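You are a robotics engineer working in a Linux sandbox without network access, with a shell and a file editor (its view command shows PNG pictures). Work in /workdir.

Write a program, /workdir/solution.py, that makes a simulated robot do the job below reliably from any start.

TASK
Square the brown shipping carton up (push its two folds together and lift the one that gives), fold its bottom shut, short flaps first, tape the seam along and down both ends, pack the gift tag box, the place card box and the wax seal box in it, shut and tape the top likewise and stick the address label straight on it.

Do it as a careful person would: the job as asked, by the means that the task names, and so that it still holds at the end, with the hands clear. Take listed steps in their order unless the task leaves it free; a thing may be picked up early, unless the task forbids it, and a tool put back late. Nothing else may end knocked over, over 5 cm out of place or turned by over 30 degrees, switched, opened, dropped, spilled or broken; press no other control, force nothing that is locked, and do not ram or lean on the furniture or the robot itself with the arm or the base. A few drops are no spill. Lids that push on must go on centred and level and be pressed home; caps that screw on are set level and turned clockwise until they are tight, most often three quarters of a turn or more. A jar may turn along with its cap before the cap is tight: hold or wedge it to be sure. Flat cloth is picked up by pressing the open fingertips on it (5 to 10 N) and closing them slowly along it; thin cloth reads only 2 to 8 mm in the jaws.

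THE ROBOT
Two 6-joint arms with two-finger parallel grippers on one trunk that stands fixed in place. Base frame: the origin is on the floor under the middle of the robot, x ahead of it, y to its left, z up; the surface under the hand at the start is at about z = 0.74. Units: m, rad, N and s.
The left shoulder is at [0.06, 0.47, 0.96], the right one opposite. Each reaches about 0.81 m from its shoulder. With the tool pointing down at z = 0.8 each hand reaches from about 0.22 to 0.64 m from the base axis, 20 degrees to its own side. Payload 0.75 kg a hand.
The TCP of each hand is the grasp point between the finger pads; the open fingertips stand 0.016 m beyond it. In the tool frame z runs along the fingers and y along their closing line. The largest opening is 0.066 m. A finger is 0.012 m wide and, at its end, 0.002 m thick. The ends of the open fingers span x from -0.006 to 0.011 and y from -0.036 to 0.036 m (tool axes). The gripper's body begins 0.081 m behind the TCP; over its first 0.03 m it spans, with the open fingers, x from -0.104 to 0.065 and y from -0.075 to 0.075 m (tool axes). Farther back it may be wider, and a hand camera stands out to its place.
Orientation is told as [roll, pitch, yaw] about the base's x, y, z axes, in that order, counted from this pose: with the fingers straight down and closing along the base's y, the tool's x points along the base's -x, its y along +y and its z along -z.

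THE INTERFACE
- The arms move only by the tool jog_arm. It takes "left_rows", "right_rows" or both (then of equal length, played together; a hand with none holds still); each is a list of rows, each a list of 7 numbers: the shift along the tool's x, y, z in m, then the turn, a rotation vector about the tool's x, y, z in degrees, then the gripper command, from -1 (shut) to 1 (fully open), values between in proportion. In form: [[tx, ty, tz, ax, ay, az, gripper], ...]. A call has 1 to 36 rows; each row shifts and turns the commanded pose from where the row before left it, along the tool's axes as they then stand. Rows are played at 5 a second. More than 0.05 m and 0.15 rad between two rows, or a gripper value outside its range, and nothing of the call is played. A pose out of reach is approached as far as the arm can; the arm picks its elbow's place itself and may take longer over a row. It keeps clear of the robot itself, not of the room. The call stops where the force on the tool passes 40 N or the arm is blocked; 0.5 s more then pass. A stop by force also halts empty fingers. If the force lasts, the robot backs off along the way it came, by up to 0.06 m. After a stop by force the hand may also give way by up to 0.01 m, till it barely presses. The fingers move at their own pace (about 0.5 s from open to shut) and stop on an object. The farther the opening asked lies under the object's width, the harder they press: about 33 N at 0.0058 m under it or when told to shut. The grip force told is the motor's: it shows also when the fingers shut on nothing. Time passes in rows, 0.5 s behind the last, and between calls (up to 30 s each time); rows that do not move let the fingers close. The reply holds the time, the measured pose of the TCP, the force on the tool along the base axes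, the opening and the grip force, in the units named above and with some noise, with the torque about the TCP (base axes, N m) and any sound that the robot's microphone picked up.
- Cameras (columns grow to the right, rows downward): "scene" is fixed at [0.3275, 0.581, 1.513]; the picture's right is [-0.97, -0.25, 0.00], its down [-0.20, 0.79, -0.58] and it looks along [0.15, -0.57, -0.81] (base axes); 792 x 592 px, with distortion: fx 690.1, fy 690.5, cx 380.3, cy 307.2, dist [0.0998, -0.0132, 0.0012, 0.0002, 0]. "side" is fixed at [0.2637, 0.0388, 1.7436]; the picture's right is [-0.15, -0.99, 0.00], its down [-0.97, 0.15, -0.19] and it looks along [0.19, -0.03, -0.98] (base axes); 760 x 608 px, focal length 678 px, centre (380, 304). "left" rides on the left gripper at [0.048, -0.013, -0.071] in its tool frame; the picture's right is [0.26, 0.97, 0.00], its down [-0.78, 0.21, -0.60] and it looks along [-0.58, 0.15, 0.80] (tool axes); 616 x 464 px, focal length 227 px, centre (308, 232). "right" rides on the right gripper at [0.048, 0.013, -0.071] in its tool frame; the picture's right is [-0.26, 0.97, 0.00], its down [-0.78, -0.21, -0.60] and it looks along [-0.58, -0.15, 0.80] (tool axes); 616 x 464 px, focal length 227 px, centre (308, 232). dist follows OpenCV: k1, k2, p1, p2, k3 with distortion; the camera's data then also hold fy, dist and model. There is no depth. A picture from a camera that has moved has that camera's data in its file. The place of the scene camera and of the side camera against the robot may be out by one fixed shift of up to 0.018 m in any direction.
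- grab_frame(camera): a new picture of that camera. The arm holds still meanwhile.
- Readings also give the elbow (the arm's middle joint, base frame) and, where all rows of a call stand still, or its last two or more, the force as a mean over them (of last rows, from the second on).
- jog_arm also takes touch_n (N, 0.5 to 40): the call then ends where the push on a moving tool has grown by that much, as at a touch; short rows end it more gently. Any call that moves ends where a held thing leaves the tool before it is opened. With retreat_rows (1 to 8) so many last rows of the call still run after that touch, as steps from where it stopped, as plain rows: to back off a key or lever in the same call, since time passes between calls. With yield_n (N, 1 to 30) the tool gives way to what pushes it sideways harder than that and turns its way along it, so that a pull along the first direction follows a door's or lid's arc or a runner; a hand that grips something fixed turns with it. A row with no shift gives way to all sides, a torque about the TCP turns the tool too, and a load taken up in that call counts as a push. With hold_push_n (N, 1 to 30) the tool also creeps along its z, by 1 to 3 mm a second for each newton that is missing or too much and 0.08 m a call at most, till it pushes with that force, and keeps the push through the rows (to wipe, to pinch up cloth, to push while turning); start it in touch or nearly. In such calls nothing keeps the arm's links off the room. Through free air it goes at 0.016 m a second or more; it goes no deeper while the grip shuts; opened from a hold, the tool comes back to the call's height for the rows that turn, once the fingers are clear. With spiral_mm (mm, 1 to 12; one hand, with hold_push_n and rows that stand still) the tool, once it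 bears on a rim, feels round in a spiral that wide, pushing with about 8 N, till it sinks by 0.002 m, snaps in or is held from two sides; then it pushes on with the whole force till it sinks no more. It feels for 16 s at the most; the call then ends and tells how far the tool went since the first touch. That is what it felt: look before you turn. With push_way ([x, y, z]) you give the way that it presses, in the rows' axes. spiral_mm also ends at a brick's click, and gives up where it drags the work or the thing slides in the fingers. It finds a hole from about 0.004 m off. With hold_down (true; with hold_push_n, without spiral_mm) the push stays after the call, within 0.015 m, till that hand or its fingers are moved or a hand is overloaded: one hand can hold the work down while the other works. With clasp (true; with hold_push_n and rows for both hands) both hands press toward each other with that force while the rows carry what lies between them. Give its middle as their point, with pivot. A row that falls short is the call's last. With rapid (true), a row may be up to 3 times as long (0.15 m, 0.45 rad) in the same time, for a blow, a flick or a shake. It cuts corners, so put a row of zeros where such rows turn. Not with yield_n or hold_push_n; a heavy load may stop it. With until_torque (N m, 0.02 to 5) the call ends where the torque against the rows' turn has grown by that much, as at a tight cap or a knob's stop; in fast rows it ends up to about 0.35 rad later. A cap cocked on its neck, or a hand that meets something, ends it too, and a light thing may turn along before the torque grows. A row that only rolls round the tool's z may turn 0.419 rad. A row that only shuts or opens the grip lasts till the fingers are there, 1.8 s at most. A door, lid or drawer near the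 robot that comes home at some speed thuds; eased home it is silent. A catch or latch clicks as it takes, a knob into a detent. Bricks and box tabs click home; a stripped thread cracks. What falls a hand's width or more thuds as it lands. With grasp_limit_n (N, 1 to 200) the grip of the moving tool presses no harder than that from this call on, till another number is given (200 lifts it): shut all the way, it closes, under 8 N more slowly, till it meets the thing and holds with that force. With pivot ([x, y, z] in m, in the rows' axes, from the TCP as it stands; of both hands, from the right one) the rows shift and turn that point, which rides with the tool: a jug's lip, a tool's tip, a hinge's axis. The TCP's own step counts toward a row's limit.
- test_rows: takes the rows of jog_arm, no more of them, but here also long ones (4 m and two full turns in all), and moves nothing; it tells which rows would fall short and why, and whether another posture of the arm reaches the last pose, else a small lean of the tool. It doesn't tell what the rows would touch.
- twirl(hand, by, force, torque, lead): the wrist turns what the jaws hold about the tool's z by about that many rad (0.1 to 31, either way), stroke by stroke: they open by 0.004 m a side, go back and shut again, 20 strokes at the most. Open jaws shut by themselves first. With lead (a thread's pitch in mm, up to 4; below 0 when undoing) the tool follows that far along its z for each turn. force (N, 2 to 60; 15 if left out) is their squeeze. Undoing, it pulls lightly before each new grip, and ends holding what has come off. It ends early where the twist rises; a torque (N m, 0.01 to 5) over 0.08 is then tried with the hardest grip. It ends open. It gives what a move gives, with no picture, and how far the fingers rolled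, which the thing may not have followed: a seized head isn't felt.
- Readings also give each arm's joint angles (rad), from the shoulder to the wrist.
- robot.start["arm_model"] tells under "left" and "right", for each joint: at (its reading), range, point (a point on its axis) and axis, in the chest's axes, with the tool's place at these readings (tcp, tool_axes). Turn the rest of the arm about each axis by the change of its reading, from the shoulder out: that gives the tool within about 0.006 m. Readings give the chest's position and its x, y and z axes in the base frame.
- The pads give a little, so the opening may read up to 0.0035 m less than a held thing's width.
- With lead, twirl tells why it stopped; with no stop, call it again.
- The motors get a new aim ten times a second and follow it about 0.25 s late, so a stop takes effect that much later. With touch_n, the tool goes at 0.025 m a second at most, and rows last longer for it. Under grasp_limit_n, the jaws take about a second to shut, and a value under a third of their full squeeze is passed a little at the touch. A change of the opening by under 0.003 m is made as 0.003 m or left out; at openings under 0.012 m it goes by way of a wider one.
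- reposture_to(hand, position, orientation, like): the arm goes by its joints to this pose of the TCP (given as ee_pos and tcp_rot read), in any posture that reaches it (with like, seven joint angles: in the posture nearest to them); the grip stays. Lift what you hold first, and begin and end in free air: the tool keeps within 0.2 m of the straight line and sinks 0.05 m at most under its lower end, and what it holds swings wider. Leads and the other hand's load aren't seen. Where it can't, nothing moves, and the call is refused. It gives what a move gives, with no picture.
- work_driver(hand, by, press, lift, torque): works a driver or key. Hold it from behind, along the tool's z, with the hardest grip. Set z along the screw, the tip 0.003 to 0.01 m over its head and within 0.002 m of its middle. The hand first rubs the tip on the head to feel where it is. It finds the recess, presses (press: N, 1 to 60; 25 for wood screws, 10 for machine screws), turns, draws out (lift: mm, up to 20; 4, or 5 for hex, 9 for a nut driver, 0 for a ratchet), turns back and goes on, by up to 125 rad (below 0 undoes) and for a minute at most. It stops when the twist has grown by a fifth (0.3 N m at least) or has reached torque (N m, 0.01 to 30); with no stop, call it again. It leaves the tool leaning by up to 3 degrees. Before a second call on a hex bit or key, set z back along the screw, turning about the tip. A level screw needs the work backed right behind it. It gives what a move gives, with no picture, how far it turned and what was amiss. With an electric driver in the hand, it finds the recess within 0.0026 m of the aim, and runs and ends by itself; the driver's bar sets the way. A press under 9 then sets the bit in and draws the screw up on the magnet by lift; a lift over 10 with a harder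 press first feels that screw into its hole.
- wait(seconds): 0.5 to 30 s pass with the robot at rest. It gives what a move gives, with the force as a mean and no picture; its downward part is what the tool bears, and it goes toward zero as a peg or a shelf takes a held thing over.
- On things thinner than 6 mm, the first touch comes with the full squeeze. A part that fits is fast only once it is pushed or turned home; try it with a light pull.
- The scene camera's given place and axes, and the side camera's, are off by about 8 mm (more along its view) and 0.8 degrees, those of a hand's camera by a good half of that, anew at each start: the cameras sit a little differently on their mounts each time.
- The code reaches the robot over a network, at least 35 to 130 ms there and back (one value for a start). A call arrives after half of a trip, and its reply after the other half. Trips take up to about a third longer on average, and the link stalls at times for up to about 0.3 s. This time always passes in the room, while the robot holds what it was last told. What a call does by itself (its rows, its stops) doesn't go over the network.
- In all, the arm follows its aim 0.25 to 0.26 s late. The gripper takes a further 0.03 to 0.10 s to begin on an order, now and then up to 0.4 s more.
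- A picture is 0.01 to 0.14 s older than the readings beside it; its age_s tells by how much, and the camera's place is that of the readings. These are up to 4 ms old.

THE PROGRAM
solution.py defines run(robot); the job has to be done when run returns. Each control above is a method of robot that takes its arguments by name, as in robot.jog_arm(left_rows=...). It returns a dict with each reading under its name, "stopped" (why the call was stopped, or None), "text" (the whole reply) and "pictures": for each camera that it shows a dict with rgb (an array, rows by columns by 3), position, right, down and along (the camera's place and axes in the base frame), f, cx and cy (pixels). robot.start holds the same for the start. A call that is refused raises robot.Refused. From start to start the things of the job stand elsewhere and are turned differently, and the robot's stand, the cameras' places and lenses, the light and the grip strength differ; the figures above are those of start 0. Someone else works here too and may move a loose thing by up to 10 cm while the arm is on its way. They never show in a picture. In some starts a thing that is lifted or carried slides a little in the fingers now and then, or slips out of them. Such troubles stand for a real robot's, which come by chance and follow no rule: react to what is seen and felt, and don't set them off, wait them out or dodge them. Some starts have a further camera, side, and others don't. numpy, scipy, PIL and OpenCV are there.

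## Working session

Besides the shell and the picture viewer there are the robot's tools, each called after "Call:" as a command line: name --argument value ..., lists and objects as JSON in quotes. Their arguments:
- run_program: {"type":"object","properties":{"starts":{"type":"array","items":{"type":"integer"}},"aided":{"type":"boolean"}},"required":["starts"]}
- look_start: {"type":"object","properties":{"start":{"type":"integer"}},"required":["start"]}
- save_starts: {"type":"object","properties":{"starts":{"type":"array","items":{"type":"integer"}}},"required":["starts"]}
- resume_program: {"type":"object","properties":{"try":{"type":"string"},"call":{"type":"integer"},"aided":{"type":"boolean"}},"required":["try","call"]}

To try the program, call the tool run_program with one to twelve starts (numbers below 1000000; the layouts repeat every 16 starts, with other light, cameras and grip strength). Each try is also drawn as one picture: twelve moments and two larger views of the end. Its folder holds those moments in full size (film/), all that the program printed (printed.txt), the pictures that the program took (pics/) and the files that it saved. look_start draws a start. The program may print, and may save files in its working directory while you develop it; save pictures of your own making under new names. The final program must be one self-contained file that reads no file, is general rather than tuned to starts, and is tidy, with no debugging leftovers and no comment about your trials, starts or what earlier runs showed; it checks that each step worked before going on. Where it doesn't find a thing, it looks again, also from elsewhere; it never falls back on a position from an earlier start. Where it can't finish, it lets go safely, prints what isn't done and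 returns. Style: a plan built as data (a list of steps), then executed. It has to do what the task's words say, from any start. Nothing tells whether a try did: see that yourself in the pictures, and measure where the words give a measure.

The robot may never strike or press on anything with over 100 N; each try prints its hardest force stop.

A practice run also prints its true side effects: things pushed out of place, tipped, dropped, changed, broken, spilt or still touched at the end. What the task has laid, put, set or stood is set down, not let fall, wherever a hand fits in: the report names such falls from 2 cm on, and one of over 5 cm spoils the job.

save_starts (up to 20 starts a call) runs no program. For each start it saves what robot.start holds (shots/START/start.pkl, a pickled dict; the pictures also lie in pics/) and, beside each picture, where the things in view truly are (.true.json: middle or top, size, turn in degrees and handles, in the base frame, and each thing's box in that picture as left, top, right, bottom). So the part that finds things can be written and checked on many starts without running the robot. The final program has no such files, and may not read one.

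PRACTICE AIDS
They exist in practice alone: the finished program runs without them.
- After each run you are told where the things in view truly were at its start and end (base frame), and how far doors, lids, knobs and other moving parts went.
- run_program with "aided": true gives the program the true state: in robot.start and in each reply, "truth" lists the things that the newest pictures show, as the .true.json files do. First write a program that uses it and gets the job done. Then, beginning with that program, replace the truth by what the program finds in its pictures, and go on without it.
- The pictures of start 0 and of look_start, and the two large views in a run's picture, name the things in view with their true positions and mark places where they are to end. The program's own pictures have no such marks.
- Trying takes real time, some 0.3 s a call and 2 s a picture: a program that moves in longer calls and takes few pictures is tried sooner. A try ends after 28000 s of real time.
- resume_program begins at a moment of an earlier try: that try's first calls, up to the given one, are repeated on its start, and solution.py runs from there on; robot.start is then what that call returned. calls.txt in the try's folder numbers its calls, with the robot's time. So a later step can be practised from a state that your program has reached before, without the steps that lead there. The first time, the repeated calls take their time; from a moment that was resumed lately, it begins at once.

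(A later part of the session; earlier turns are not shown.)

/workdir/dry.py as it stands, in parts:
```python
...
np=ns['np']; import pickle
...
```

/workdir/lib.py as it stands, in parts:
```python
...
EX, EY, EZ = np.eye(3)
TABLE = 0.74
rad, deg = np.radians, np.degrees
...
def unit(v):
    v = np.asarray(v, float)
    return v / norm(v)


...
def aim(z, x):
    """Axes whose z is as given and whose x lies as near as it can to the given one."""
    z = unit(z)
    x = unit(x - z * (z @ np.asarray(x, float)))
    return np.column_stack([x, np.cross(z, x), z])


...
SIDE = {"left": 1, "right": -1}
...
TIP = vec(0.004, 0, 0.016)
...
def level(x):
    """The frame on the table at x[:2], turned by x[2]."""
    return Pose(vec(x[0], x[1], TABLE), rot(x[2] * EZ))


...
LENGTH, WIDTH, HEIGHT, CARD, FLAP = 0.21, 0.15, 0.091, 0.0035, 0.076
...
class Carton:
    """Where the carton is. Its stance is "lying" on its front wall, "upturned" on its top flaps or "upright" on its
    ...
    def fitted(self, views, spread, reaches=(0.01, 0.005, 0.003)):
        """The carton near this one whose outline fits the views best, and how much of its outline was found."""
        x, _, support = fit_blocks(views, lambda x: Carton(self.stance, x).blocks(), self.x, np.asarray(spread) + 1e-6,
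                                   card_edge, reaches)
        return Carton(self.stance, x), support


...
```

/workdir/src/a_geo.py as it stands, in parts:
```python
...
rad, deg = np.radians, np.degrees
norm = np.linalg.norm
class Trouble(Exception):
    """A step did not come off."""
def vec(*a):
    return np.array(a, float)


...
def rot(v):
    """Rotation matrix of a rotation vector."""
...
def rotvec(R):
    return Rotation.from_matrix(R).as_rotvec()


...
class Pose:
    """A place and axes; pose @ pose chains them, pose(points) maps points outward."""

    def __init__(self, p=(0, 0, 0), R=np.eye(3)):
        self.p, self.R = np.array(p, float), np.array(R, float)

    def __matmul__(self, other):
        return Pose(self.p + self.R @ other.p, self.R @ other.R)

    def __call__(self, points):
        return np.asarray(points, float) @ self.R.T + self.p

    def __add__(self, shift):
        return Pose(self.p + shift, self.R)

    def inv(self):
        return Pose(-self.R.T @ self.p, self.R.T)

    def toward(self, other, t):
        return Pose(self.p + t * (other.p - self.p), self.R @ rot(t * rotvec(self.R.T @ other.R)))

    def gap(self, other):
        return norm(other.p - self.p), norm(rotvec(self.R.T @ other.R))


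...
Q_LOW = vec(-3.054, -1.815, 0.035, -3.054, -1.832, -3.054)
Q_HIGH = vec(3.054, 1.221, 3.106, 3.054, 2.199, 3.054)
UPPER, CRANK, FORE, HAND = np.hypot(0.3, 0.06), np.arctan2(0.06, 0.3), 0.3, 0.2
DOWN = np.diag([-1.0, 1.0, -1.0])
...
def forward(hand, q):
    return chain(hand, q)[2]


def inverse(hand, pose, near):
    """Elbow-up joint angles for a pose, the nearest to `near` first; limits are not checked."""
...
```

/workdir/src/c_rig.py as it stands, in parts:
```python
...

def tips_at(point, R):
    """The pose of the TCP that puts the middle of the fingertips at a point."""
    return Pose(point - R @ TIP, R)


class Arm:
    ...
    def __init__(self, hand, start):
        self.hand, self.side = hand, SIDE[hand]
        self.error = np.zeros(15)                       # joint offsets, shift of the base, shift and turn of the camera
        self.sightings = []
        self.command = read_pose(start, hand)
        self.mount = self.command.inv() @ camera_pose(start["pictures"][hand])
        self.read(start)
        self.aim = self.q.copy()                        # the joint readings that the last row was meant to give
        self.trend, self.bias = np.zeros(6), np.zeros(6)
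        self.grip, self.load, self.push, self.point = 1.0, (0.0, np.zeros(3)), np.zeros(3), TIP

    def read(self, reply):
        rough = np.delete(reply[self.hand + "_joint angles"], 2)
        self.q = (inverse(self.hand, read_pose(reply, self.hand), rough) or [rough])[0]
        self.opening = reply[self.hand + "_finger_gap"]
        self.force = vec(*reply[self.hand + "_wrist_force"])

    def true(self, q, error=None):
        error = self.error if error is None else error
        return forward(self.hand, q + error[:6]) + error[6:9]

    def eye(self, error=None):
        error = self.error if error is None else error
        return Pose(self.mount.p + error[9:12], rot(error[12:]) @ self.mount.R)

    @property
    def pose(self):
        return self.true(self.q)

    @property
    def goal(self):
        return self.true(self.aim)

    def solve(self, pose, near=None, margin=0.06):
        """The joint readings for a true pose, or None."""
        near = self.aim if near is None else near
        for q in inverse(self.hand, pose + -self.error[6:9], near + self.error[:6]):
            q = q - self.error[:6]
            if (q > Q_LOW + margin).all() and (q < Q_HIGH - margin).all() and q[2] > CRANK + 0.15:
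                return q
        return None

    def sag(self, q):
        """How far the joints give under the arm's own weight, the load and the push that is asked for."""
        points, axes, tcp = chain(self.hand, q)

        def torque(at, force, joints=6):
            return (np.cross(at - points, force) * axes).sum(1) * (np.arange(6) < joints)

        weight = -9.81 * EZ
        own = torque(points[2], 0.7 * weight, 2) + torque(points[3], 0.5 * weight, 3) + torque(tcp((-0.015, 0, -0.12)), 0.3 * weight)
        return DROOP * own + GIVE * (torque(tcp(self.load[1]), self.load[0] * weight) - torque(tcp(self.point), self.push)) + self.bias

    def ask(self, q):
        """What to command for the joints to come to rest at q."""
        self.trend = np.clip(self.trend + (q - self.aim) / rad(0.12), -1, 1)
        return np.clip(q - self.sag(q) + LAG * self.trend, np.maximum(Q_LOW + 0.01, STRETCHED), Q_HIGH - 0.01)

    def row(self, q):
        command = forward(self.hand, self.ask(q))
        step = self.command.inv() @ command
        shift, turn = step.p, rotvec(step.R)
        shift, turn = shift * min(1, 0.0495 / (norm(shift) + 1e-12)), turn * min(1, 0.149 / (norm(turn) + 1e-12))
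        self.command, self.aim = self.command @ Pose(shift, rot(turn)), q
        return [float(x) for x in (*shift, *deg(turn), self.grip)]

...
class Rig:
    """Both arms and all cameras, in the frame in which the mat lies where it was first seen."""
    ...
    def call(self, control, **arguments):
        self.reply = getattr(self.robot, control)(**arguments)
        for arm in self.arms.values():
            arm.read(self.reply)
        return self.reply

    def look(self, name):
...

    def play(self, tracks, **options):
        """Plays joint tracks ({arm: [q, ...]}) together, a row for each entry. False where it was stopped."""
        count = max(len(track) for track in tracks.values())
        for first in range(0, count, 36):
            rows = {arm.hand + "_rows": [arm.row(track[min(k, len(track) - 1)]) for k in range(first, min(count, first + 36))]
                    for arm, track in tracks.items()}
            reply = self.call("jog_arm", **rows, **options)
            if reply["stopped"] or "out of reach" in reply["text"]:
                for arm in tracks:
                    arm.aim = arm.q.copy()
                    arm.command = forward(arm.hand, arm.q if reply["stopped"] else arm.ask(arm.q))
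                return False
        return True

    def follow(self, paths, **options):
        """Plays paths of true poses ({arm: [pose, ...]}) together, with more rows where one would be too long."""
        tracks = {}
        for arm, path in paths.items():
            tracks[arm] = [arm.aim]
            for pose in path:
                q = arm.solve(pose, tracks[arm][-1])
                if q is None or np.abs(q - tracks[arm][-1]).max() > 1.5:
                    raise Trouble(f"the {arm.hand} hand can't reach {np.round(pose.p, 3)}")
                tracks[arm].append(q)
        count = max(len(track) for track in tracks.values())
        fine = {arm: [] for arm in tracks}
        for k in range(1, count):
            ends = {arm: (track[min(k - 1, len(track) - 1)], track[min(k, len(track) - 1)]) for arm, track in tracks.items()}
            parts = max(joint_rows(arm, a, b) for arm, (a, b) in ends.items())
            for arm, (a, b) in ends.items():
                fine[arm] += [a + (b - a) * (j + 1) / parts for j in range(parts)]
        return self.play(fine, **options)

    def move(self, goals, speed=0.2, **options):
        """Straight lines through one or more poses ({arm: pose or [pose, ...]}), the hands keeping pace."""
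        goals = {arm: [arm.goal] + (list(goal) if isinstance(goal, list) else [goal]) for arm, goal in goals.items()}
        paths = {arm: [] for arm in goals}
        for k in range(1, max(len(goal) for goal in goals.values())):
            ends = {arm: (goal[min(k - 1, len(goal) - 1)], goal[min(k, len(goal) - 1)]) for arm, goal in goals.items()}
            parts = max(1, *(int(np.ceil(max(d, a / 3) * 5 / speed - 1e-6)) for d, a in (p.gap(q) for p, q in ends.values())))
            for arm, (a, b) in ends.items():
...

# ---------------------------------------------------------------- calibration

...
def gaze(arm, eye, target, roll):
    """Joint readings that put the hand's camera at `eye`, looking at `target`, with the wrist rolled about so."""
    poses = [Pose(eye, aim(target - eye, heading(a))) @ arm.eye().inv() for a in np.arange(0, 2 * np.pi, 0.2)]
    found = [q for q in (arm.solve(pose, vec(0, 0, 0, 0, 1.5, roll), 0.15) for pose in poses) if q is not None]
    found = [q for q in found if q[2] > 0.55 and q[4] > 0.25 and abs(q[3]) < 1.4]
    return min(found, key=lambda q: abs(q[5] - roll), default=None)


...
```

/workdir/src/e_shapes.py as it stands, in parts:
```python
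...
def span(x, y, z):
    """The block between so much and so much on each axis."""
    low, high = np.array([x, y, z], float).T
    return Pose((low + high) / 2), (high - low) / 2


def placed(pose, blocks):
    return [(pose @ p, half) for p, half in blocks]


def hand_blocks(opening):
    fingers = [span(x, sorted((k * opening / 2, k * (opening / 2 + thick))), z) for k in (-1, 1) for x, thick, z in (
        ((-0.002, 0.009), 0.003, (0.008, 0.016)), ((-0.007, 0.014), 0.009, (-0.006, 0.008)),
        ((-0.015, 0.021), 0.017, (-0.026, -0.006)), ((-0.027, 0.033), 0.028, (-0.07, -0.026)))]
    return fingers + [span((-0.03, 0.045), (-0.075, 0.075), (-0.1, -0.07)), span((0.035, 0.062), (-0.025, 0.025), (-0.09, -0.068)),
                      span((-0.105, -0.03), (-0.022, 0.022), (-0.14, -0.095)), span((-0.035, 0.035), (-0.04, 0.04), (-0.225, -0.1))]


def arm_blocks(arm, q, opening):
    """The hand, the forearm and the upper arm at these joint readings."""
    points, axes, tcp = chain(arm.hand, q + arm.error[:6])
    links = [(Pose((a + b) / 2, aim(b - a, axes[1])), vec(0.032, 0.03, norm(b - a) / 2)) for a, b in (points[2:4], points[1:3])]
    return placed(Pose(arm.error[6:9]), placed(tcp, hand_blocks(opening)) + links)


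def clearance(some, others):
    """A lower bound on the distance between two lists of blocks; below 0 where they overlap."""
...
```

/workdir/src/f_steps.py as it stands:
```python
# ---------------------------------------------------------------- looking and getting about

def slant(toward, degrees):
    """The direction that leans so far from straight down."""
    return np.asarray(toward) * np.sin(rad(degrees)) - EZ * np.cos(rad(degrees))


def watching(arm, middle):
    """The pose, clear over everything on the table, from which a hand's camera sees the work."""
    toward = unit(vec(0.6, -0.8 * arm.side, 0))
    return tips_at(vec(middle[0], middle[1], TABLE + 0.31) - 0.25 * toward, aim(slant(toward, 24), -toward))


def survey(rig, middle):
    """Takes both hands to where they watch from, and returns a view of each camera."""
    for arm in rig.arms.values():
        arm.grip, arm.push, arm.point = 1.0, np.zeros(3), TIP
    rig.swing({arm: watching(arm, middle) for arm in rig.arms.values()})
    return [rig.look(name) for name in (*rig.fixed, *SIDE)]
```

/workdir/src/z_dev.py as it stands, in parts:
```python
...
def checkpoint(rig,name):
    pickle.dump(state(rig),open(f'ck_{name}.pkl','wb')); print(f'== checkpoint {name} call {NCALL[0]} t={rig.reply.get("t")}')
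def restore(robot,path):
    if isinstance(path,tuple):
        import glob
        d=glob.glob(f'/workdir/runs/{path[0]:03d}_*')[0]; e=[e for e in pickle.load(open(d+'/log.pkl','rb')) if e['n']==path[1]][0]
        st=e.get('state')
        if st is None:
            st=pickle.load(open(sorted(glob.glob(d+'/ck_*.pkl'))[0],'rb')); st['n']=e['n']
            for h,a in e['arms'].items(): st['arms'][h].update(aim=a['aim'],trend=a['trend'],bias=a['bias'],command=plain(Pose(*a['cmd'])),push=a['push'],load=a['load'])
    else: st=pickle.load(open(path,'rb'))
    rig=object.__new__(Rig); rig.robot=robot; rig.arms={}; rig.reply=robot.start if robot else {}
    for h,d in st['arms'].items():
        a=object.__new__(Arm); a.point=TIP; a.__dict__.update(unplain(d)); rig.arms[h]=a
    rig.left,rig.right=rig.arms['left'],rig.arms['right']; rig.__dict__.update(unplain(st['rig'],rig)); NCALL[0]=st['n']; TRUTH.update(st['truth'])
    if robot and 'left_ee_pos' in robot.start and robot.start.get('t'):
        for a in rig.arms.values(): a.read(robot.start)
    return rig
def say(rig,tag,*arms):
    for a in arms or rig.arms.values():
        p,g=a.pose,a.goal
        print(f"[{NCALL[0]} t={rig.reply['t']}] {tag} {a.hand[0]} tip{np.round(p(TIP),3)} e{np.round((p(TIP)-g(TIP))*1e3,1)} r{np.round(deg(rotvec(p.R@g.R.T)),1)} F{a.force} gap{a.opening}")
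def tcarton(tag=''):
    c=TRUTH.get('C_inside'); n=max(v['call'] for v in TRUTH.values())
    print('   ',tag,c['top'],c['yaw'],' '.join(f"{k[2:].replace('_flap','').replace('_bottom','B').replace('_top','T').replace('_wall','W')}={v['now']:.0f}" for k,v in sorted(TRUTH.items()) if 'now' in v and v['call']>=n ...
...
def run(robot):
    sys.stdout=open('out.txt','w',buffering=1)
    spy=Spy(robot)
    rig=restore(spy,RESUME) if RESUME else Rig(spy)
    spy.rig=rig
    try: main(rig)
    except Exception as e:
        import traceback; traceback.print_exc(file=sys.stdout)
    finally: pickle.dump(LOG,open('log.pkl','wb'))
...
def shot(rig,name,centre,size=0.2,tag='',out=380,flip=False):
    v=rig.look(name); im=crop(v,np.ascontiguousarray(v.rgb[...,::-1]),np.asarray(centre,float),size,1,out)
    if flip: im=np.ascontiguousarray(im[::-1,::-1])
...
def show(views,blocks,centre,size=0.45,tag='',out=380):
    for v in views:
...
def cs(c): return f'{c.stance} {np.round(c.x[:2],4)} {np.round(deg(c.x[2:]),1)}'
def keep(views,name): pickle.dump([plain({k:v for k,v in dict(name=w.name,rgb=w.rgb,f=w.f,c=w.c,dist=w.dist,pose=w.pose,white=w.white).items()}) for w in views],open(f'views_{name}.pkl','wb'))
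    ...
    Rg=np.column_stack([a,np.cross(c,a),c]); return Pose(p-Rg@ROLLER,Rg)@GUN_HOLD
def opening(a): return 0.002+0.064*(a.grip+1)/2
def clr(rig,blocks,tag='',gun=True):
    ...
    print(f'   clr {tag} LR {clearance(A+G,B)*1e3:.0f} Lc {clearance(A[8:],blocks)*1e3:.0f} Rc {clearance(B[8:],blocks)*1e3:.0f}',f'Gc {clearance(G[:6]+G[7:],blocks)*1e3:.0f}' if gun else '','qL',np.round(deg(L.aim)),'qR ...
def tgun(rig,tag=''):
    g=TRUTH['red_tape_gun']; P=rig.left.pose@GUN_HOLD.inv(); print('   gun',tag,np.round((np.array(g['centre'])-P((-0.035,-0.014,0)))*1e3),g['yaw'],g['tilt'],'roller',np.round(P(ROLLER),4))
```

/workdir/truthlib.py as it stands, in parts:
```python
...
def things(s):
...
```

```bash
cd /workdir && cp -r src src_old && python3 - <<'EOF'
import re
s=open('src/a_geo.py').read()
s=s.replace('''    """A place and axes; pose @ pose chains them, pose(points) maps points outward."""

    def __init__(self, p=(0, 0, 0), R=np.eye(3)):
        self.p, self.R = np.array(p, float), np.array(R, float)
''','''    """A place and axes; pose @ pose chains them, pose(points) maps points outward. The pose of a hand may also tell
    with what force the hand is to push there."""
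    push = np.zeros(3)

    def __init__(self, p=(0, 0, 0), R=np.eye(3)):
        self.p, self.R = np.array(p, float), np.array(R, float)
''')
s=s.replace('''    def toward(self, other, t):
        return Pose(self.p + t * (other.p - self.p), self.R @ rot(t * rotvec(self.R.T @ other.R)))
''','''    def pushing(self, force):
        pose = Pose(self.p, self.R)
        pose.push = np.array(force, float)
        return pose

    def toward(self, other, t):
        pose = Pose(self.p + t * (other.p - self.p), self.R @ rot(t * rotvec(self.R.T @ other.R)))
        return pose.pushing(self.push + t * (other.push - self.push))
''')
open('src/a_geo.py','w').write(s)

s=open('src/c_rig.py').read()
a=s.index('    @property\n    def goal(self):'); b=s.index('    def sag(self, q):')
s=s[:a]+'''    @property
    def goal(self):
        return self.true(self.aim).pushing(self.push)

    @property
    def miss(self):
        return self.pose(self.point) - self.goal(self.point)

    def postures(self, pose, near, margin=0.06):
        """The joint readings that give a true pose, the nearest to `near` first."""
        found = [q - self.error[:6] for q in inverse(self.hand, pose + -self.error[6:9], near + self.error[:6])]
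        return [q for q in found if (q > Q_LOW + margin).all() and (q < Q_HIGH - margin).all() and q[2] > CRANK + 0.15]

    def trace(self, path, q):
        """The joint readings along a path of true poses from q on, or None where the arm can't follow it."""
        track = [q]
        for pose in path:
            found = self.postures(pose, track[-1])
            if not found or np.abs(found[0] - track[-1]).max() > 1.5:
                return None
            track.append(found[0])
        return track[1:]

    def ease(self, q):
        """How far, in rad, the arm is from its joints' ends, from full stretch and from a straight wrist."""
        straight = min(abs(q[4]), abs(q[4] + self.error[4]))
        return min((q - Q_LOW).min(), (Q_HIGH - q).min(), 0.6 * (q[2] - CRANK - 0.1), straight)

'''+s[b:]
s=s.replace('''    def row(self, q):
        command = forward(self.hand, self.ask(q))
''','''    def row(self, q, push):
        self.push = push
        command = forward(self.hand, self.ask(q))
''')
a=s.index('    def play(self, tracks'); b=s.index('# ---------------------------------------------------------------- calibration')
s=s[:a]+'''    def play(self, tracks, **options):
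        """Plays tracks ({arm: [(q, push), ...]}) together, a row for each entry."""
        count = max(len(track) for track in tracks.values())
        for first in range(0, count, 36):
            rows = {arm.hand + "_rows": [arm.row(*track[min(k, len(track) - 1)]) for k in range(first, min(count, first + 36))]
                    for arm, track in tracks.items()}
            reply = self.call("jog_arm", **rows, **options)
            if reply["stopped"] or "out of reach" in reply["text"]:
                for arm in tracks:
                    arm.aim, arm.push, arm.adrift = arm.q.copy(), np.zeros(3), True
                    arm.command = forward(arm.hand, arm.q if reply["stopped"] else arm.ask(arm.q))
                raise Trouble("a move was cut short: " + (reply["stopped"] or "out of reach"))

    def glide(self, tracks, **options):
        """Plays tracks together, with more rows between their entries where one would be too long."""
        fine = {arm: [] for arm in tracks}
        for k in range(max(len(track) for track in tracks.values())):
            ends = {arm: (fine[arm][-1] if k else (arm.aim, arm.push), track[min(k, len(track) - 1)]) for arm, track in tracks.items()}
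            parts = max(max(joint_rows(arm, a[0], b[0]), int(np.ceil(norm(b[1] - a[1]) / 5))) for arm, (a, b) in ends.items())
            for arm, (a, b) in ends.items():
                fine[arm] += [(a[0] + (b[0] - a[0]) * t, a[1] + (b[1] - a[1]) * t) for t in np.arange(1, parts + 1) / parts]
        self.play(fine, **options)

    def move(self, goals, speed=0.2, **options):
        """Straight lines through one or more true poses ({arm: pose or [pose, ...]}), the hands keeping pace."""
        goals = {arm: [arm.goal] + (goal if isinstance(goal, list) else [goal]) for arm, goal in goals.items()}
        paths = {arm: [] for arm in goals}
        for k in range(1, max(len(goal) for goal in goals.values())):
            ends = {arm: (goal[min(k - 1, len(goal) - 1)], goal[min(k, len(goal) - 1)]) for arm, goal in goals.items()}
            parts = max(1, *(int(np.ceil(max(d, a / 4) * 5 / speed - 1e-6)) for d, a in (p.gap(q) for p, q in ends.values())))
            for arm, (a, b) in ends.items():
                paths[arm] += [a.toward(b, (j + 1) / parts) for j in range(parts)]
        tracks = {arm: arm.trace(path, arm.aim) for arm, path in paths.items()}
        if None in tracks.values():
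            raise Trouble("a hand can't follow its path")
        self.glide({arm: list(zip(tracks[arm], (pose.push for pose in paths[arm]))) for arm in paths}, **options)

    def swing(self, routes):
        """Goes by the joints through free air ({arm: [q, ...]})."""
        self.glide({arm: [(q, np.zeros(3)) for q in route] for arm, route in routes.items()})

    def sync(self, arm, q):
        """Goes by the joints to q, and leaves the commanded pose known exactly."""
        arm.push = np.zeros(3)
        command = forward(arm.hand, arm.ask(q))
        try:
            self.call("reposture_to", hand=arm.hand, position=command.p.tolist(), like=np.insert(q, 2, 0).tolist(),
                      orientation=Rotation.from_matrix(command.R @ DOWN).as_euler("xyz").tolist())
            arm.command, arm.aim, arm.adrift = command, q, False
        except self.robot.Refused:
            self.swing({arm: [q]})

    def stay(self, arms, rows=1, **options):
        self.play({arm: [(arm.aim, arm.push)] * rows for arm in arms}, **options)

    def settle(self, *arms):
        """In free air: learns by how much the joints have missed their aim, and makes up for it."""
        for arm in arms:
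            miss = arm.q - arm.aim
            arm.bias += miss * np.where(miss * arm.trend < 0, 1.0, 0.7)
            arm.trend = np.where(np.abs(miss) > rad(0.15), -np.sign(miss), arm.trend)
        self.stay(arms)

    def grip(self, arm, opening, rows=3, **options):
        arm.grip = grip_for(opening)
        self.stay([arm], rows, **options)


def joint_rows(arm, a, b):
    """How many rows a straight move of the joints takes."""
    poses = [forward(arm.hand, a + (b - a) * t) for t in np.linspace(0, 1, 5 if np.abs(b - a).max() > 0.3 else 2)]
    rate = max(max(d / 0.044, turn / 0.135) for d, turn in (p.gap(q) for p, q in zip(poses, poses[1:]))) * (len(poses) - 1)
    return max(1, int(np.ceil(max(rate, np.abs(b - a).max() / 0.25))))


'''+s[b:]
s=s.replace('''def tips_at(point, R):''','''def grip_for(opening):
    return float(np.clip((opening - 0.002) / 0.032 - 1, -1, 1))


def tips_at(point, R):''')
s=s.replace('''        self.trend, self.bias = np.zeros(6), np.zeros(6)
''','''        self.trend, self.bias, self.adrift = np.zeros(6), np.zeros(6), False
''')
s=s.replace('''    found = [q for q in (arm.solve(pose, vec(0, 0, 0, 0, 1.5, roll), 0.15) for pose in poses) if q is not None]
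    found = [q for q in found if q[2] > 0.55 and q[4] > 0.25 and abs(q[3]) < 1.4]
''','''    found = [q for pose in poses for q in arm.postures(pose, arm.aim, 0.15) if q[2] > 0.55 and q[4] > 0.25 and abs(q[3]) < 1.4]
''')
open('src/c_rig.py','w').write(s)
EOF
python3 - <<'EOF'
import pickle,glob,numpy as np
for s in range(16):
    st=pickle.load(open(f'/workdir/shots/{s}/start.pkl','rb')); print(s,{k:(np.round(v['position'],2).tolist(),v['rgb'].shape[:2],round(v['f'])) for k,v in st['pictures'].items() if k in('scene','side')})
EOF
```

```text
0 {'scene': ([0.33, 0.58, 1.51], (592, 792), 690), 'side': ([0.26, 0.04, 1.74], (608, 760), 678)}
1 {'scene': ([0.33, 0.76, 1.41], (592, 792), 696), 'side': ([0.34, -0.13, 1.76], (608, 760), 699)}
2 {'scene': ([0.09, 0.94, 1.5], (592, 792), 801), 'side': ([0.39, -0.07, 1.75], (608, 760), 611)}
3 {'scene': ([0.11, -0.79, 1.63], (592, 792), 801), 'side': ([0.21, -0.19, 1.88], (608, 760), 824)}
4 {'scene': ([0.78, -0.34, 1.6], (592, 792), 663), 'side': ([0.28, -0.01, 1.77], (608, 760), 646)}
5 {'scene': ([0.34, 0.7, 1.33], (592, 792), 699), 'side': ([0.24, -0.13, 1.73], (608, 760), 694)}
6 {'scene': ([0.74, -0.69, 1.55], (592, 792), 677), 'side': ([0.25, -0.15, 1.8], (608, 760), 703)}
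7 {'scene': ([-0.17, 0.79, 1.55], (592, 792), 801), 'side': ([0.22, -0.21, 1.74], (608, 760), 629)}
8 {'scene': ([0.95, -0.25, 1.63], (592, 792), 715), 'side': ([0.16, -0.24, 1.77], (608, 760), 731)}
9 {'scene': ([-0.3, -1.68, 2.13], (592, 792), 801), 'side': ([0.1, -0.1, 1.71], (608, 760), 713)}
10 {'scene': ([-0.02, -0.69, 1.81], (592, 792), 801), 'side': ([0.84, -0.26, 2.03], (608, 760), 835)}
11 {'scene': ([0.4, -0.64, 1.47], (592, 792), 632), 'side': ([0.38, 0.11, 1.69], (608, 760), 620)}
12 {'scene': ([0.28, -0.64, 1.56], (592, 792), 557), 'side': ([0.15, -0.31, 2.11], (608, 760), 827)}
13 {'scene': ([0.36, 0.63, 1.39], (592, 792), 759), 'side': ([0.57, -0.08, 2.13], (608, 760), 835)}
14 {'scene': ([0.18, 0.58, 1.86], (592, 792), 801), 'side': ([0.32, -0.34, 1.69], (608, 760), 619)}
15 {'scene': ([0.34, 0.42, 1.56], (592, 792), 703), 'side': ([0.1, -0.08, 2.03], (608, 760), 835)}
```

```bash
cd /workdir && git init -q 2>/dev/null; rm -rf src_old; python3 - <<'EOF'
s=open('src/e_shapes.py').read()
s=s.replace('''def arm_blocks(arm, q, opening):
    """The hand, the forearm and the upper arm at these joint readings."""''','''def arm_blocks(arm, q):
    """The hand with what it holds, the forearm and the upper arm at these joint readings."""''')
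s=s.replace('''placed(tcp, hand_blocks(opening)) + links)''','''placed(tcp, hand_blocks(0.034 + 0.032 * arm.grip) + arm.held) + links)''')
open('src/e_shapes.py','w').write(s)
s=open('src/c_rig.py').read()
s=s.replace('''        self.grip, self.load, self.push, self.point = 1.0, (0.0, np.zeros(3)), np.zeros(3), TIP
''','''        self.grip, self.push, self.point = 1.0, np.zeros(3), TIP
        self.held, self.load = [], (0.0, np.zeros(3))   # the blocks of what it holds; their mass and its place
''')
open('src/c_rig.py','w').write(s)
s=open('src/z_dev.py').read()
s=s.replace("rig=object.__new__(Rig); rig.robot=robot;","rig=object.__new__(Cell); rig.things={}; rig.robot=robot;")
s=s.replace("a.point=TIP;","a.point=TIP; a.held=[]; a.adrift=False;").replace("else Rig(spy)","else Cell(spy)")
a=s.index('def opening(a)'); b=s.index('def tgun')
s=s[:a]+s[b:]
s+='''
def qs(q): return np.round(deg(q)).astype(int)
'''
open('src/z_dev.py','w').write(s)
EOF
git rm -q --cached src/f_steps.py 2>/dev/null; rm src/f_steps.py
cat > src/f_cell.py <<'EOF'
# ---------------------------------------------------------------- getting about

def slant(toward, degrees):
    """The direction that leans so far from straight down."""
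    return np.asarray(toward) * np.sin(rad(degrees)) - EZ * np.cos(rad(degrees))


def pressing(point, normal, R, finger=0.0):
    """The pose in which the shut fingertips, or the one so far along y, just touch a face at that point."""
    return tips_at(point + normal * (np.abs(normal @ R)[:2] @ (0.005, 0.0015 if finger else 0.003)) - finger * R[:, 1], R)


class Way:
    """Of several paths of poses for an arm, the one that it follows with the most ease, and its posture at the start."""

    def __init__(self, arm, paths, obstacles=()):
        self.arm, self.path, self.q, self.ease, self.choice = arm, None, None, -np.inf, None
        for k, path in enumerate(paths):
            for q in arm.postures(path[0], arm.aim):
                track = arm.trace(path, q)
                if track is None:
                    continue
                ease = min(0.3, *(arm.ease(q) for q in track)) - 0.003 * np.abs(q - arm.aim).sum() - 0.04 * k / len(paths)
                if obstacles and ease > self.ease:
                    ease += 20 * min(0, *(clearance(arm_blocks(arm, q), obstacles) - 0.008 for q in track))
                if ease > self.ease:
                    self.path, self.q, self.ease, self.choice = path, q, ease, k


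class Cell(Rig):
    """The rig, and what is known of the things on the table."""

    def __init__(self, robot):
        super().__init__(robot)
        self.things = {}

    @property
    def carton(self):
        return self.things["carton"]

    def obstacles(self, *but):
        """The blocks of the robot's body, the leaflet behind the mat and the things, but for those named."""
        x, y, _ = self.mat
        blocks = [span((-0.2, 0.17), (-0.35, 0.35), (0.5, 0.84)), span((x + 0.245, x + 0.5), (y - 0.3, y + 0.3), (0.7, 1.0))]
        return blocks + [block for name, thing in self.things.items() if name not in but for block in thing.blocks()]

    def travel(self, goals):
        """Goes through free air to joint readings ({arm: q}), with the arms raised on the way as far as is needed."""
        fixed = self.obstacles() + [span((0.1, 1), (-1, 1), (0.5, TABLE))]

        def room(qs):
            left, right = (arm_blocks(arm, qs.get(arm, arm.aim)) for arm in (self.left, self.right))
            moving = (left if self.left in goals else []) + (right if self.right in goals else [])
            return min(clearance(moving, fixed), clearance(left, right))

        def least_room(routes):
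            return min(room({arm: route[k] + (route[k + 1] - route[k]) * t for arm, route in routes.items()})
                       for k, count in enumerate((3, 12, 3)) for t in (np.arange(count) + 0.5) / count)

        need, tried = min(0.03, room({}), room(goals)) - 0.003, []
        for first, last in ((0, 0), (0, 0.2), (0.2, 0), (0.2, 0.2), (0.2, 0.45), (0.45, 0.2), (0.45, 0.45), (0.7, 0.7)):
            routes = {arm: [arm.aim, arm.aim - first * np.eye(6)[1], q - last * np.eye(6)[1], q] for arm, q in goals.items()}
            tried.append((least_room(routes), routes))
            if tried[-1][0] >= need:
                break
        least, routes = max(tried, key=lambda t: t[0])
        if least < min(0, need):
            raise Trouble("there is no clear way for the arms")
        self.swing({arm: route[1:] for arm, route in routes.items()})

    def begin(self, *ways):
        """Takes the arms to the start of their ways and on to the second pose, where they settle."""
        if any(way.path is None for way in ways):
            raise Trouble("the work is out of reach")
        self.travel({way.arm: way.q for way in ways})
        self.move({way.arm: way.path[1] for way in ways})
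        self.settle(*(way.arm for way in ways))

    def watch(self, middle, *arms):
        """Takes the hands, clear over everything, to where their cameras see the work."""
        goals = {}
        for arm in arms or self.arms.values():
            toward = unit(vec(0.6, -0.8 * arm.side, 0))
            pose = tips_at(vec(middle[0], middle[1], TABLE + 0.31) - 0.25 * toward, aim(slant(toward, 24), -toward))
            goals[arm] = arm.postures(pose, vec(0, 0, 0, 0, 1.3, 0))[0]
        self.travel(goals)
        for arm in goals:
            if arm.adrift:
                self.sync(arm, arm.aim)

    def views(self):
        return [self.look(name) for name in (*self.fixed, *SIDE)]
EOF
cat > src/k_fold.py <<'EOF'
# ---------------------------------------------------------------- folding an end shut

def on_flap(carton, k, angle, radius, shift, R, force=0.0, off=0.0, finger=0.0):
    """The pose that pushes on a standing carton's flap, folded so far, at that distance from its crease."""
    hinge, t = carton.hinge(k), rad(angle)
    normal = hinge.R @ vec(-np.cos(t), 0, np.sin(t))
    point = hinge(radius * vec(np.sin(t), 0, np.cos(t))) + (CARD / 2 + off) * normal + shift
    return pressing(point, normal, R, finger).pushing(-force * normal)


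def holder_path(carton, arm):
    """One open finger folds the short flap on its side; then the hand rights itself, a finger on each short flap."""
    inward, k = arm.side * carton.u, 2 + arm.side

    def at(angle, radius, lean, across, force=0, off=0):
        R = aim(rot(rad(8) * carton.u) @ slant(inward, lean), -carton.w)
        return on_flap(carton, k, angle, radius, across * carton.w, R, force, off, -0.0345 * np.sign(R[:, 1] @ inward))

    return [at(0, 0.06, 45, 0.02, off=0.03) + 0.05 * EZ, at(0, 0.06, 45, 0.02, off=0.015), at(0, 0.06, 45, 0.02),
            *(at(a, 0.06, 45 - a / 6, 0.02 + 0.026 * (a / 96) ** 2, min(4, a / 12)) for a in range(12, 97, 12)),
            at(98, 0.072, 27, 0.046, 4), at(98, 0.072, 18, 0.046, 4), at(98, 0.072, 7, 0.046, 4).pushing(-7 * EZ)]


def short_path(carton, arm):
    inward, k = arm.side * carton.u, 2 + arm.side

    def at(angle, force=0, off=0):
        return on_flap(carton, k, angle, 0.06 - angle / 6400, (0.015 - 0.035 * (angle / 96) ** 2) * carton.w,
                       aim(slant(inward, 50 - angle / 8), -inward), force, off)

    return [at(0, off=0.03) + 0.05 * EZ, at(0, off=0.015), at(0), *(at(a, min(5, a / 10)) for a in range(12, 97, 12))]


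def long_path(carton, arm, k, R):
    def at(angle, force=0, off=0):
        shift = -arm.side * carton.u * np.interp(angle, (30, 90), (0.015 * (k == 0), 0.045))
        return on_flap(carton, k, angle, 0.062 - angle / 15000, shift, R, force, off)

    return [at(0, off=0.03) + 0.05 * EZ, at(0, off=0.02), at(0, off=0.004),
            *(at(a, min(6, a / 8)) for a in range(15, 90, 15)), at(90, 11)]


def fold_ways(carton, holder, folder):
    u, w = carton.u, carton.w
    near = [aim(slant(toward, lean), -toward) for lean in (48, 40) for toward in (unit(w + k * folder.side * u) for k in (0.5, 0, 1.2, 2))]
    far = [aim(slant(holder.side * u, lean), -w) for lean in (42, 32, 52)]
    return (Way(holder, [holder_path(carton, holder)]), Way(folder, [short_path(carton, folder)]),
            Way(folder, [long_path(carton, folder, 0, R) for R in near]), Way(holder, [long_path(carton, holder, 2, R) for R in far]))
EOF
cat > e.py <<'EOF'
RESUME='/workdir/runs/055_start15/ck_packed.pkl'
def main(cell):
    rig=cell; L,R=rig.left,rig.right
    cell.things['carton']=Carton('upright',rig.cx)
    cell.watch(rig.cx); V=cell.views()
    c,s=cell.carton.fitted(V,[0.01,0.01,0.1,0.1,0.2,0.2,0.2,0.2]); print(cs(c),s); tcarton(); cell.things['carton']=c
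    mid=c.level.p+0.1*EZ
    opts=[fold_ways(c,H,F) for H,F in ((L,R),(R,L))]
    for o in opts: print([(round(w.ease,2),w.choice) for w in o])
    hold,short,near,far=max(opts,key=lambda o:min(w.ease for w in o)); H,F=hold.arm,short.arm
    def flaps(a,b,n=0,f=0):
        v=np.zeros(4); v[2+H.side]=a; v[2+F.side]=b; v[0]=n; v[2]=f; cell.things['carton']=Carton(c.stance,np.r_[c.x[:4],rad(v)])
    H.grip,F.grip=1,-1
    cell.begin(hold,short); say(rig,'begin')
    cell.move({H:hold.path[2:-3],F:short.path[2:]},0.1); say(rig,'folded'); tcarton(); flaps(96,96)
    V=cell.views(); keep(V,'short'); c2,s=cell.carton.fitted(V,[0.005,0.005,0.05,0.02,0.1,0.1,0.1,0.1]); print(cs(c2),s); show(V,c2.blocks(),mid,0.3)
    cell.move({H:hold.path[-3:]},0.05); say(rig,'hold',H); tcarton(); shot(rig,H.hand,H.pose(TIP),0.13,'hold',flip=True)
    checkpoint(rig,'hold')
    cell.move({F:[F.goal+0.01*EZ,F.goal+(0.07*EZ-0.06*F.side*c.u)]},0.1); say(rig,'F off',H); tcarton(); shot(rig,H.hand,H.pose(TIP),0.13,'alone',flip=True)
    cell.begin(near); cell.move({F:near.path[2:-2]},0.1); say(rig,'60'); shot(rig,'scene',mid,0.35,'60'); tcarton()
    cell.move({H:[H.goal+0.015*EZ,H.goal+(0.1*EZ-0.03*H.side*c.u)]},0.1)
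    cell.move({F:near.path[-2:]},0.1); say(rig,'90',F); shot(rig,'scene',mid,0.35,'90'); tcarton(); flaps(90,90,90)
    H.grip=-1; cell.begin(far); cell.move({H:far.path[2:]},0.1); say(rig,'far'); shot(rig,'scene',mid,0.35,'far'); tcarton()
    cell.call('wait',seconds=6)
    cell.move({w.arm:[p+0*EZ for p in w.path[:-6:-1]]+[w.path[-5]+0.05*EZ] for w in (near,far)},0.1); flaps(90,90,45,45)
    cell.watch(rig.cx); V=cell.views(); keep(V,'shut'); tcarton()
    c,s=cell.carton.fitted(V,[0.01,0.01,0.1,0.1,0.2,0.01,0.2,0.01]); print(cs(c),s); cell.things['carton']=c; show(V[1:],c.blocks(),mid,0.35)
    checkpoint(rig,'top')
EOF
./mk e.py && python3 dry.py -v | cut -c1-170 | grep -v '^\[\|^    '
```

```text
upright [0.4115 0.0163] [-76.4  93.3   2.1  -0.3   0.    2.5] 0.018292682926829267
upright [0.4113 0.0186] [-78.2  93.2  -0.   96.   -1.3  96.3] 0.019157088122605363
== checkpoint hold call 328 t=11.4
upright [0.41   0.0165] [-75.6  92.3  49.   90.   45.1  90. ] 0.014634146341463415
== checkpoint top call 328 t=43.6
dry ok, t= 43.60000000000001
```

Call:
run_program --starts '[15]' --aided true

```text
start 15: the program ran to its end; ended at 20 s after 18 calls; force stops 0; side effects: none; picture: runs/056_start15/film.png
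truly, at the start (base frame, m): brown shipping carton middle [0.482, 0.034, 0.742], turned -87.0 degrees; gift tag box middle [0.605, -0.354, 0.764], turned -165.0 degrees; brown shipping carton inside top [0.443, 0.032, 0.818], turned -87.0 degrees; place card box middle [0.462, -0.381, 0.763], turned -165.0 degrees; wax seal box middle [0.513, -0.29, 0.766], turned -165.0 degrees; address label middle [0.383, 0.266, 0.815], turned -103.0 degrees; brown shipping carton left bottom flap middle [0.401, 0.06, 0.748], turned to 0.0 degrees (shut 90.0, open 0.0); brown shipping carton front bottom flap middle [0.399, 0.029, 0.742], turned to 0.0 degrees (shut 90.0, open 0.0); brown shipping carton left wall middle [0.481, 0.064, 0.748], turned to 2.0 degrees (shut 90.0, open 0.0); label feeder middle [0.427, 0.256, 0.777], turned -103.0 degrees; brown shipping carton back bottom flap middle [0.406, -0.12, 0.751], turned to 0.0 degrees (shut 90.0, open 0.0); brown shipping carton left top flap middle [0.561, 0.068, 0.748], turned to 0.0 degrees (shut 90.0, open 0.0); brown shipping carton front top flap middle [0.566, 0.038, 0.742], turned to 0.0 degrees (shut 90.0, open 0.0); brown shipping carton back wall middle [0.49, -0.116, 0.751], turned to 178.0 degrees (shut 90.0, open 0.0); brown shipping carton back top flap middle [0.574, -0.112, 0.751], turned to 0.0 degrees (shut 90.0, open 0.0); red tape gun middle [0.58, 0.33, 0.769], turned -90.0 degrees
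truly, at the end (base frame, m): brown shipping carton middle [0.487, 0.035, 0.742], turned -90.0 degrees; gift tag box middle [0.605, -0.354, 0.764], turned -165.0 degrees; brown shipping carton inside top [0.447, 0.035, 0.818], turned -90.0 degrees; place card box middle [0.462, -0.381, 0.763], turned -165.0 degrees; wax seal box middle [0.513, -0.29, 0.766], turned -165.0 degrees; address label middle [0.383, 0.266, 0.815], turned -103.0 degrees; brown shipping carton front top flap middle [0.571, 0.035, 0.742], turned to 0.0 degrees (shut 90.0, open 0.0); brown shipping carton left top flap middle [0.567, 0.065, 0.748], turned to 0.0 degrees (shut 90.0, open 0.0); brown shipping carton back top flap middle [0.571, -0.115, 0.751], turned to 0.0 degrees (shut 90.0, open 0.0); brown shipping carton left wall middle [0.487, 0.065, 0.748], turned to 2.0 degrees (shut 90.0, open 0.0); brown shipping carton back wall middle [0.487, -0.115, 0.751], turned to 178.0 degrees (shut 90.0, open 0.0); brown shipping carton front bottom flap middle [0.403, 0.035, 0.742], turned to 0.0 degrees (shut 90.0, open 0.0); brown shipping carton left bottom flap middle [0.407, 0.065, 0.748], turned to 0.0 degrees (shut 90.0, open 0.0); brown shipping carton back bottom flap middle [0.403, -0.115, 0.751], turned to 0.0 degrees (shut 90.0, open 0.0); carton leaflet middle [0.851, 0.011, 0.873], turned -87.0 degrees; order board middle [0.525, -0.344, 0.744], turned -165.0 degrees
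truly, parts that move: brown shipping carton left bottom flap turns from 90 (shut) to 0 (open) degrees: 0 at the start, 0 to 0 on the way, 0 at the end; brown shipping carton front bottom flap turns from 90 (shut) to 0 (open) degrees: 0 at the start, 0 to 0 on the way, 0 at the end; brown shipping carton left wall turns from 90 (shut) to 0 (open) degrees: 2 at the start, 2 to 2 on the way, 2 at the end; brown shipping carton back bottom flap turns from 90 (shut) to 0 (open) degrees: 0 at the start, 0 to 0 on the way, 0 at the end; brown shipping carton left top flap turns from 90 (shut) to 0 (open) degrees: 0 at the start, 0 to 0 on the way, 0 at the end; brown shipping carton front top flap turns from 90 (shut) to 0 (open) degrees: 0 at the start, 0 to 0 on the way, 0 at the end; brown shipping carton back wall turns from 90 (shut) to 0 (open) degrees: 178 at the start, 178 to 178 on the way, 178 at the end; brown shipping carton back top flap turns from 90 (shut) to 0 (open) degrees: 0 at the start, 0 to 0 on the way, 0 at the end
```

Call:
resume_program --try "055_start15" --call 328 --aided true

```text
start 15: the program ran to its end; ended at 519 s after 37 calls; force stops 0; side effects: none; picture: runs/057_start15/film.png
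truly, at the start (base frame, m): brown shipping carton middle [0.482, 0.034, 0.742], turned -87.0 degrees; gift tag box middle [0.605, -0.354, 0.764], turned -165.0 degrees; brown shipping carton inside top [0.443, 0.032, 0.818], turned -87.0 degrees; place card box middle [0.462, -0.381, 0.763], turned -165.0 degrees; wax seal box middle [0.513, -0.29, 0.766], turned -165.0 degrees; address label middle [0.383, 0.266, 0.815], turned -103.0 degrees; brown shipping carton left bottom flap middle [0.401, 0.06, 0.748], turned to 0.0 degrees (shut 90.0, open 0.0); brown shipping carton front bottom flap middle [0.399, 0.029, 0.742], turned to 0.0 degrees (shut 90.0, open 0.0); brown shipping carton left wall middle [0.481, 0.064, 0.748], turned to 2.0 degrees (shut 90.0, open 0.0); label feeder middle [0.427, 0.256, 0.777], turned -103.0 degrees; brown shipping carton back bottom flap middle [0.406, -0.12, 0.751], turned to 0.0 degrees (shut 90.0, open 0.0); brown shipping carton left top flap middle [0.561, 0.068, 0.748], turned to 0.0 degrees (shut 90.0, open 0.0); brown shipping carton front top flap middle [0.566, 0.038, 0.742], turned to 0.0 degrees (shut 90.0, open 0.0); brown shipping carton back wall middle [0.49, -0.116, 0.751], turned to 178.0 degrees (shut 90.0, open 0.0); brown shipping carton back top flap middle [0.574, -0.112, 0.751], turned to 0.0 degrees (shut 90.0, open 0.0); red tape gun middle [0.58, 0.33, 0.769], turned -90.0 degrees
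truly, at the end (base frame, m): brown shipping carton middle [0.508, 0.087, 0.787], turned -60.0 degrees; gift tag box middle [0.493, 0.006, 0.763], turned -59.0 degrees; brown shipping carton inside top [0.441, 0.049, 0.748], turned -60.0 degrees; place card box middle [0.423, 0.106, 0.762], turned -59.0 degrees; wax seal box middle [0.477, 0.064, 0.761], turned 121.0 degrees; address label middle [0.383, 0.266, 0.815], turned -103.0 degrees; brown shipping carton left top flap middle [0.407, 0.11, 0.848], turned to 60.4 degrees (shut 90.0, open 0.0); brown shipping carton back top flap middle [0.379, 0.005, 0.871], turned to 0.9 degrees (shut 90.0, open 0.0); brown shipping carton left wall middle [0.389, 0.138, 0.787], turned to 87.4 degrees (shut 90.0, open 0.0); label feeder middle [0.427, 0.256, 0.777], turned -103.0 degrees; brown shipping carton front top flap middle [0.508, 0.088, 0.871], turned to -1.2 degrees (shut 90.0, open 0.0); brown shipping carton right top flap middle [0.48, -0.02, 0.852], turned to 53.4 degrees (shut 90.0, open 0.0); brown shipping carton back wall middle [0.378, 0.004, 0.787], turned to 92.6 degrees (shut 90.0, open 0.0); brown shipping carton left bottom flap middle [0.41, 0.106, 0.746], turned to 89.8 degrees (shut 90.0, open 0.0); brown shipping carton right wall middle [0.497, -0.046, 0.787], turned to 87.4 degrees (shut 90.0, open 0.0); brown shipping carton back bottom flap middle [0.411, 0.024, 0.742], turned to 90.1 degrees (shut 90.0, open 0.0)
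truly, parts that move: brown shipping carton left bottom flap turns from 90 (shut) to 0 (open) degrees: 0 at the start, 0 to 90 on the way, 89.8 at the end; brown shipping carton front bottom flap turns from 90 (shut) to 0 (open) degrees: 0 at the start, 0 to 90 on the way, 90 at the end; brown shipping carton left wall turns from 90 (shut) to 0 (open) degrees: 2 at the start, 2 to 87.4 on the way, 87.4 at the end; brown shipping carton back bottom flap turns from 90 (shut) to 0 (open) degrees: 0 at the start, 0 to 90.3 on the way, 90.1 at the end; brown shipping carton left top flap turns from 90 (shut) to 0 (open) degrees: 0 at the start, 0 to 101.8 on the way, 60.4 at the end; brown shipping carton front top flap turns from 90 (shut) to 0 (open) degrees: 0 at the start, -8.5 to 0 on the way, -1.2 at the end; brown shipping carton back wall turns from 90 (shut) to 0 (open) degrees: 178 at the start, 92.6 to 178 on the way, 92.6 at the end; brown shipping carton back top flap turns from 90 (shut) to 0 (open) degrees: 0 at the start, 0 to 1.3 on the way, 0.9 at the end
```

```bash
cd /workdir && ./last
```

```text
## runs/057_start15
upright [0.413  0.0059] [-75.7  92.6   2.2   0.7  -0.3  -0.6] 0.717983651226158
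     [0.407, 0.009, 0.748] -76.0 backT=1 backW=93 frontT=-1 leftB=90 leftT=0 leftW=87 rightB=90 rightT=0 rightW=87
[(np.float64(0.29), 0), (np.float64(0.29), 0), (np.float64(0.28), 1), (np.float64(0.29), 0)]
[(np.float64(0.15), 0), (np.float64(0.29), 0), (np.float64(0.29), 0), (-inf, None)]
[336 t=476.1] begin l tip[0.406 0.108 0.912] e[-0.3 -0.3 -1.6] r[0.1 0.2 0.3] F[ 2.4 -1.   1.4] gap0.066
[336 t=476.1] begin r tip[ 0.459 -0.112  0.887] e[-0.8  1.  -1.5] r[ 0.4  0.2 -0. ] F[2.9 0.3 2.9] gap0.0
[337 t=478.6] folded l tip[0.447 0.027 0.842] e[-8.7 -7.  -0.1] r[-0.4  0.3 -0.3] F[-8.7  6.   3.8] gap0.0657
[337 t=478.6] folded r tip[ 0.414 -0.062  0.833] e[ 7.1 -2.4  4. ] r[ 0.5 -0.6 -0.6] F[11.6  6.9  1.7] gap0.0
     [0.4, 0.005, 0.748] -91.0 backT=0 backW=93 frontB=90 frontT=-1 leftB=90 leftT=97 leftW=87 rightB=90 rightT=94 rightW=87
upright [0.4082 0.0031] [-87.   91.4  -1.7  95.7  -0.3  95.6] 0.23036649214659685
[342 t=482.6] hold l tip[0.458 0.019 0.824] e[-2.7 -0.3 -1.4] r[ 0.2 -0.  -0.9] F[-11.7  13.4   2.3] gap0.0657
     [0.4, 0.004, 0.748] -91.0 backT=0 backW=93 frontB=90 frontT=-8 leftB=90 leftT=101 leftW=87 rightB=90 rightT=94 rightW=87
== checkpoint hold call 343 t=482.6
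[344 t=484.6] F off l tip[0.458 0.019 0.824] e[-2.4 -0.3 -1.4] r[ 0.3 -0.3 -0.8] F[-9.3 10.2  3.6] gap0.0657
     [0.4, 0.004, 0.748] -91.0 backB=90 backT=0 backW=93 frontB=90 frontT=-8 leftB=90 leftT=102 leftW=87 rightB=90 rightT=54 rightW=87
[349 t=493.9] 60 l tip[0.464 0.024 0.824] e[ 3.9  4.9 -1.6] r[ 0.4 -0.4  0.4] F[-4.3  6.1  3.4] gap0.066
[349 t=493.9] 60 r tip[ 0.397 -0.039  0.858] e[ 3.2 -5.9 -6.7] r[-0.6  0.9 -1.1] F[-0.7 -0.1  2.8] gap0.0
     [0.459, 0.009, 0.748] -56.0 backB=90 backT=1 backW=93 frontB=90 frontT=-1 leftB=90 leftT=102 leftW=87 rightB=90 rightT=54
[352 t=497.3] 90 r tip[ 0.401 -0.052  0.823] e[ -3.6  -5.8 -15.1] r[-1.2  1.5 -0.6] F[1.  1.3 3.1] gap0.0
     [0.461, 0.009, 0.748] -56.0 backB=90 backT=1 backW=93 frontT=-1 leftB=90 leftT=60 leftW=87 rightB=90 rightT=54 rightW=87
[357 t=505.0] far l tip[0.414 0.056 0.829] e[-6.7 -1.8 -7.6] r[ 0.9 -0.8 -1.9] F[ 1.8 -3.9 10.2] gap0.0
[357 t=505.0] far r tip[ 0.401 -0.053  0.821] e[ -4.1  -6.7 -17. ] r[-1.4  1.6 -0.6] F[-0.7 -0.2  2.5] gap0.0
     [0.438, 0.048, 0.748] -62.0 backB=90 backT=1 backW=93 frontB=90 frontT=-1 leftB=90 leftT=90 leftW=87 rightT=54 rightW=87
     [0.441, 0.049, 0.748] -60.0 backB=90 backT=1 backW=93 frontT=-1 leftB=90 leftT=60 leftW=87 rightT=53 rightW=87
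upright [0.4167 0.0206] [-75.7  98.9  43.2  90.   39.9  90. ] 0.051341890315052506
== checkpoint top call 365 t=517.9
```

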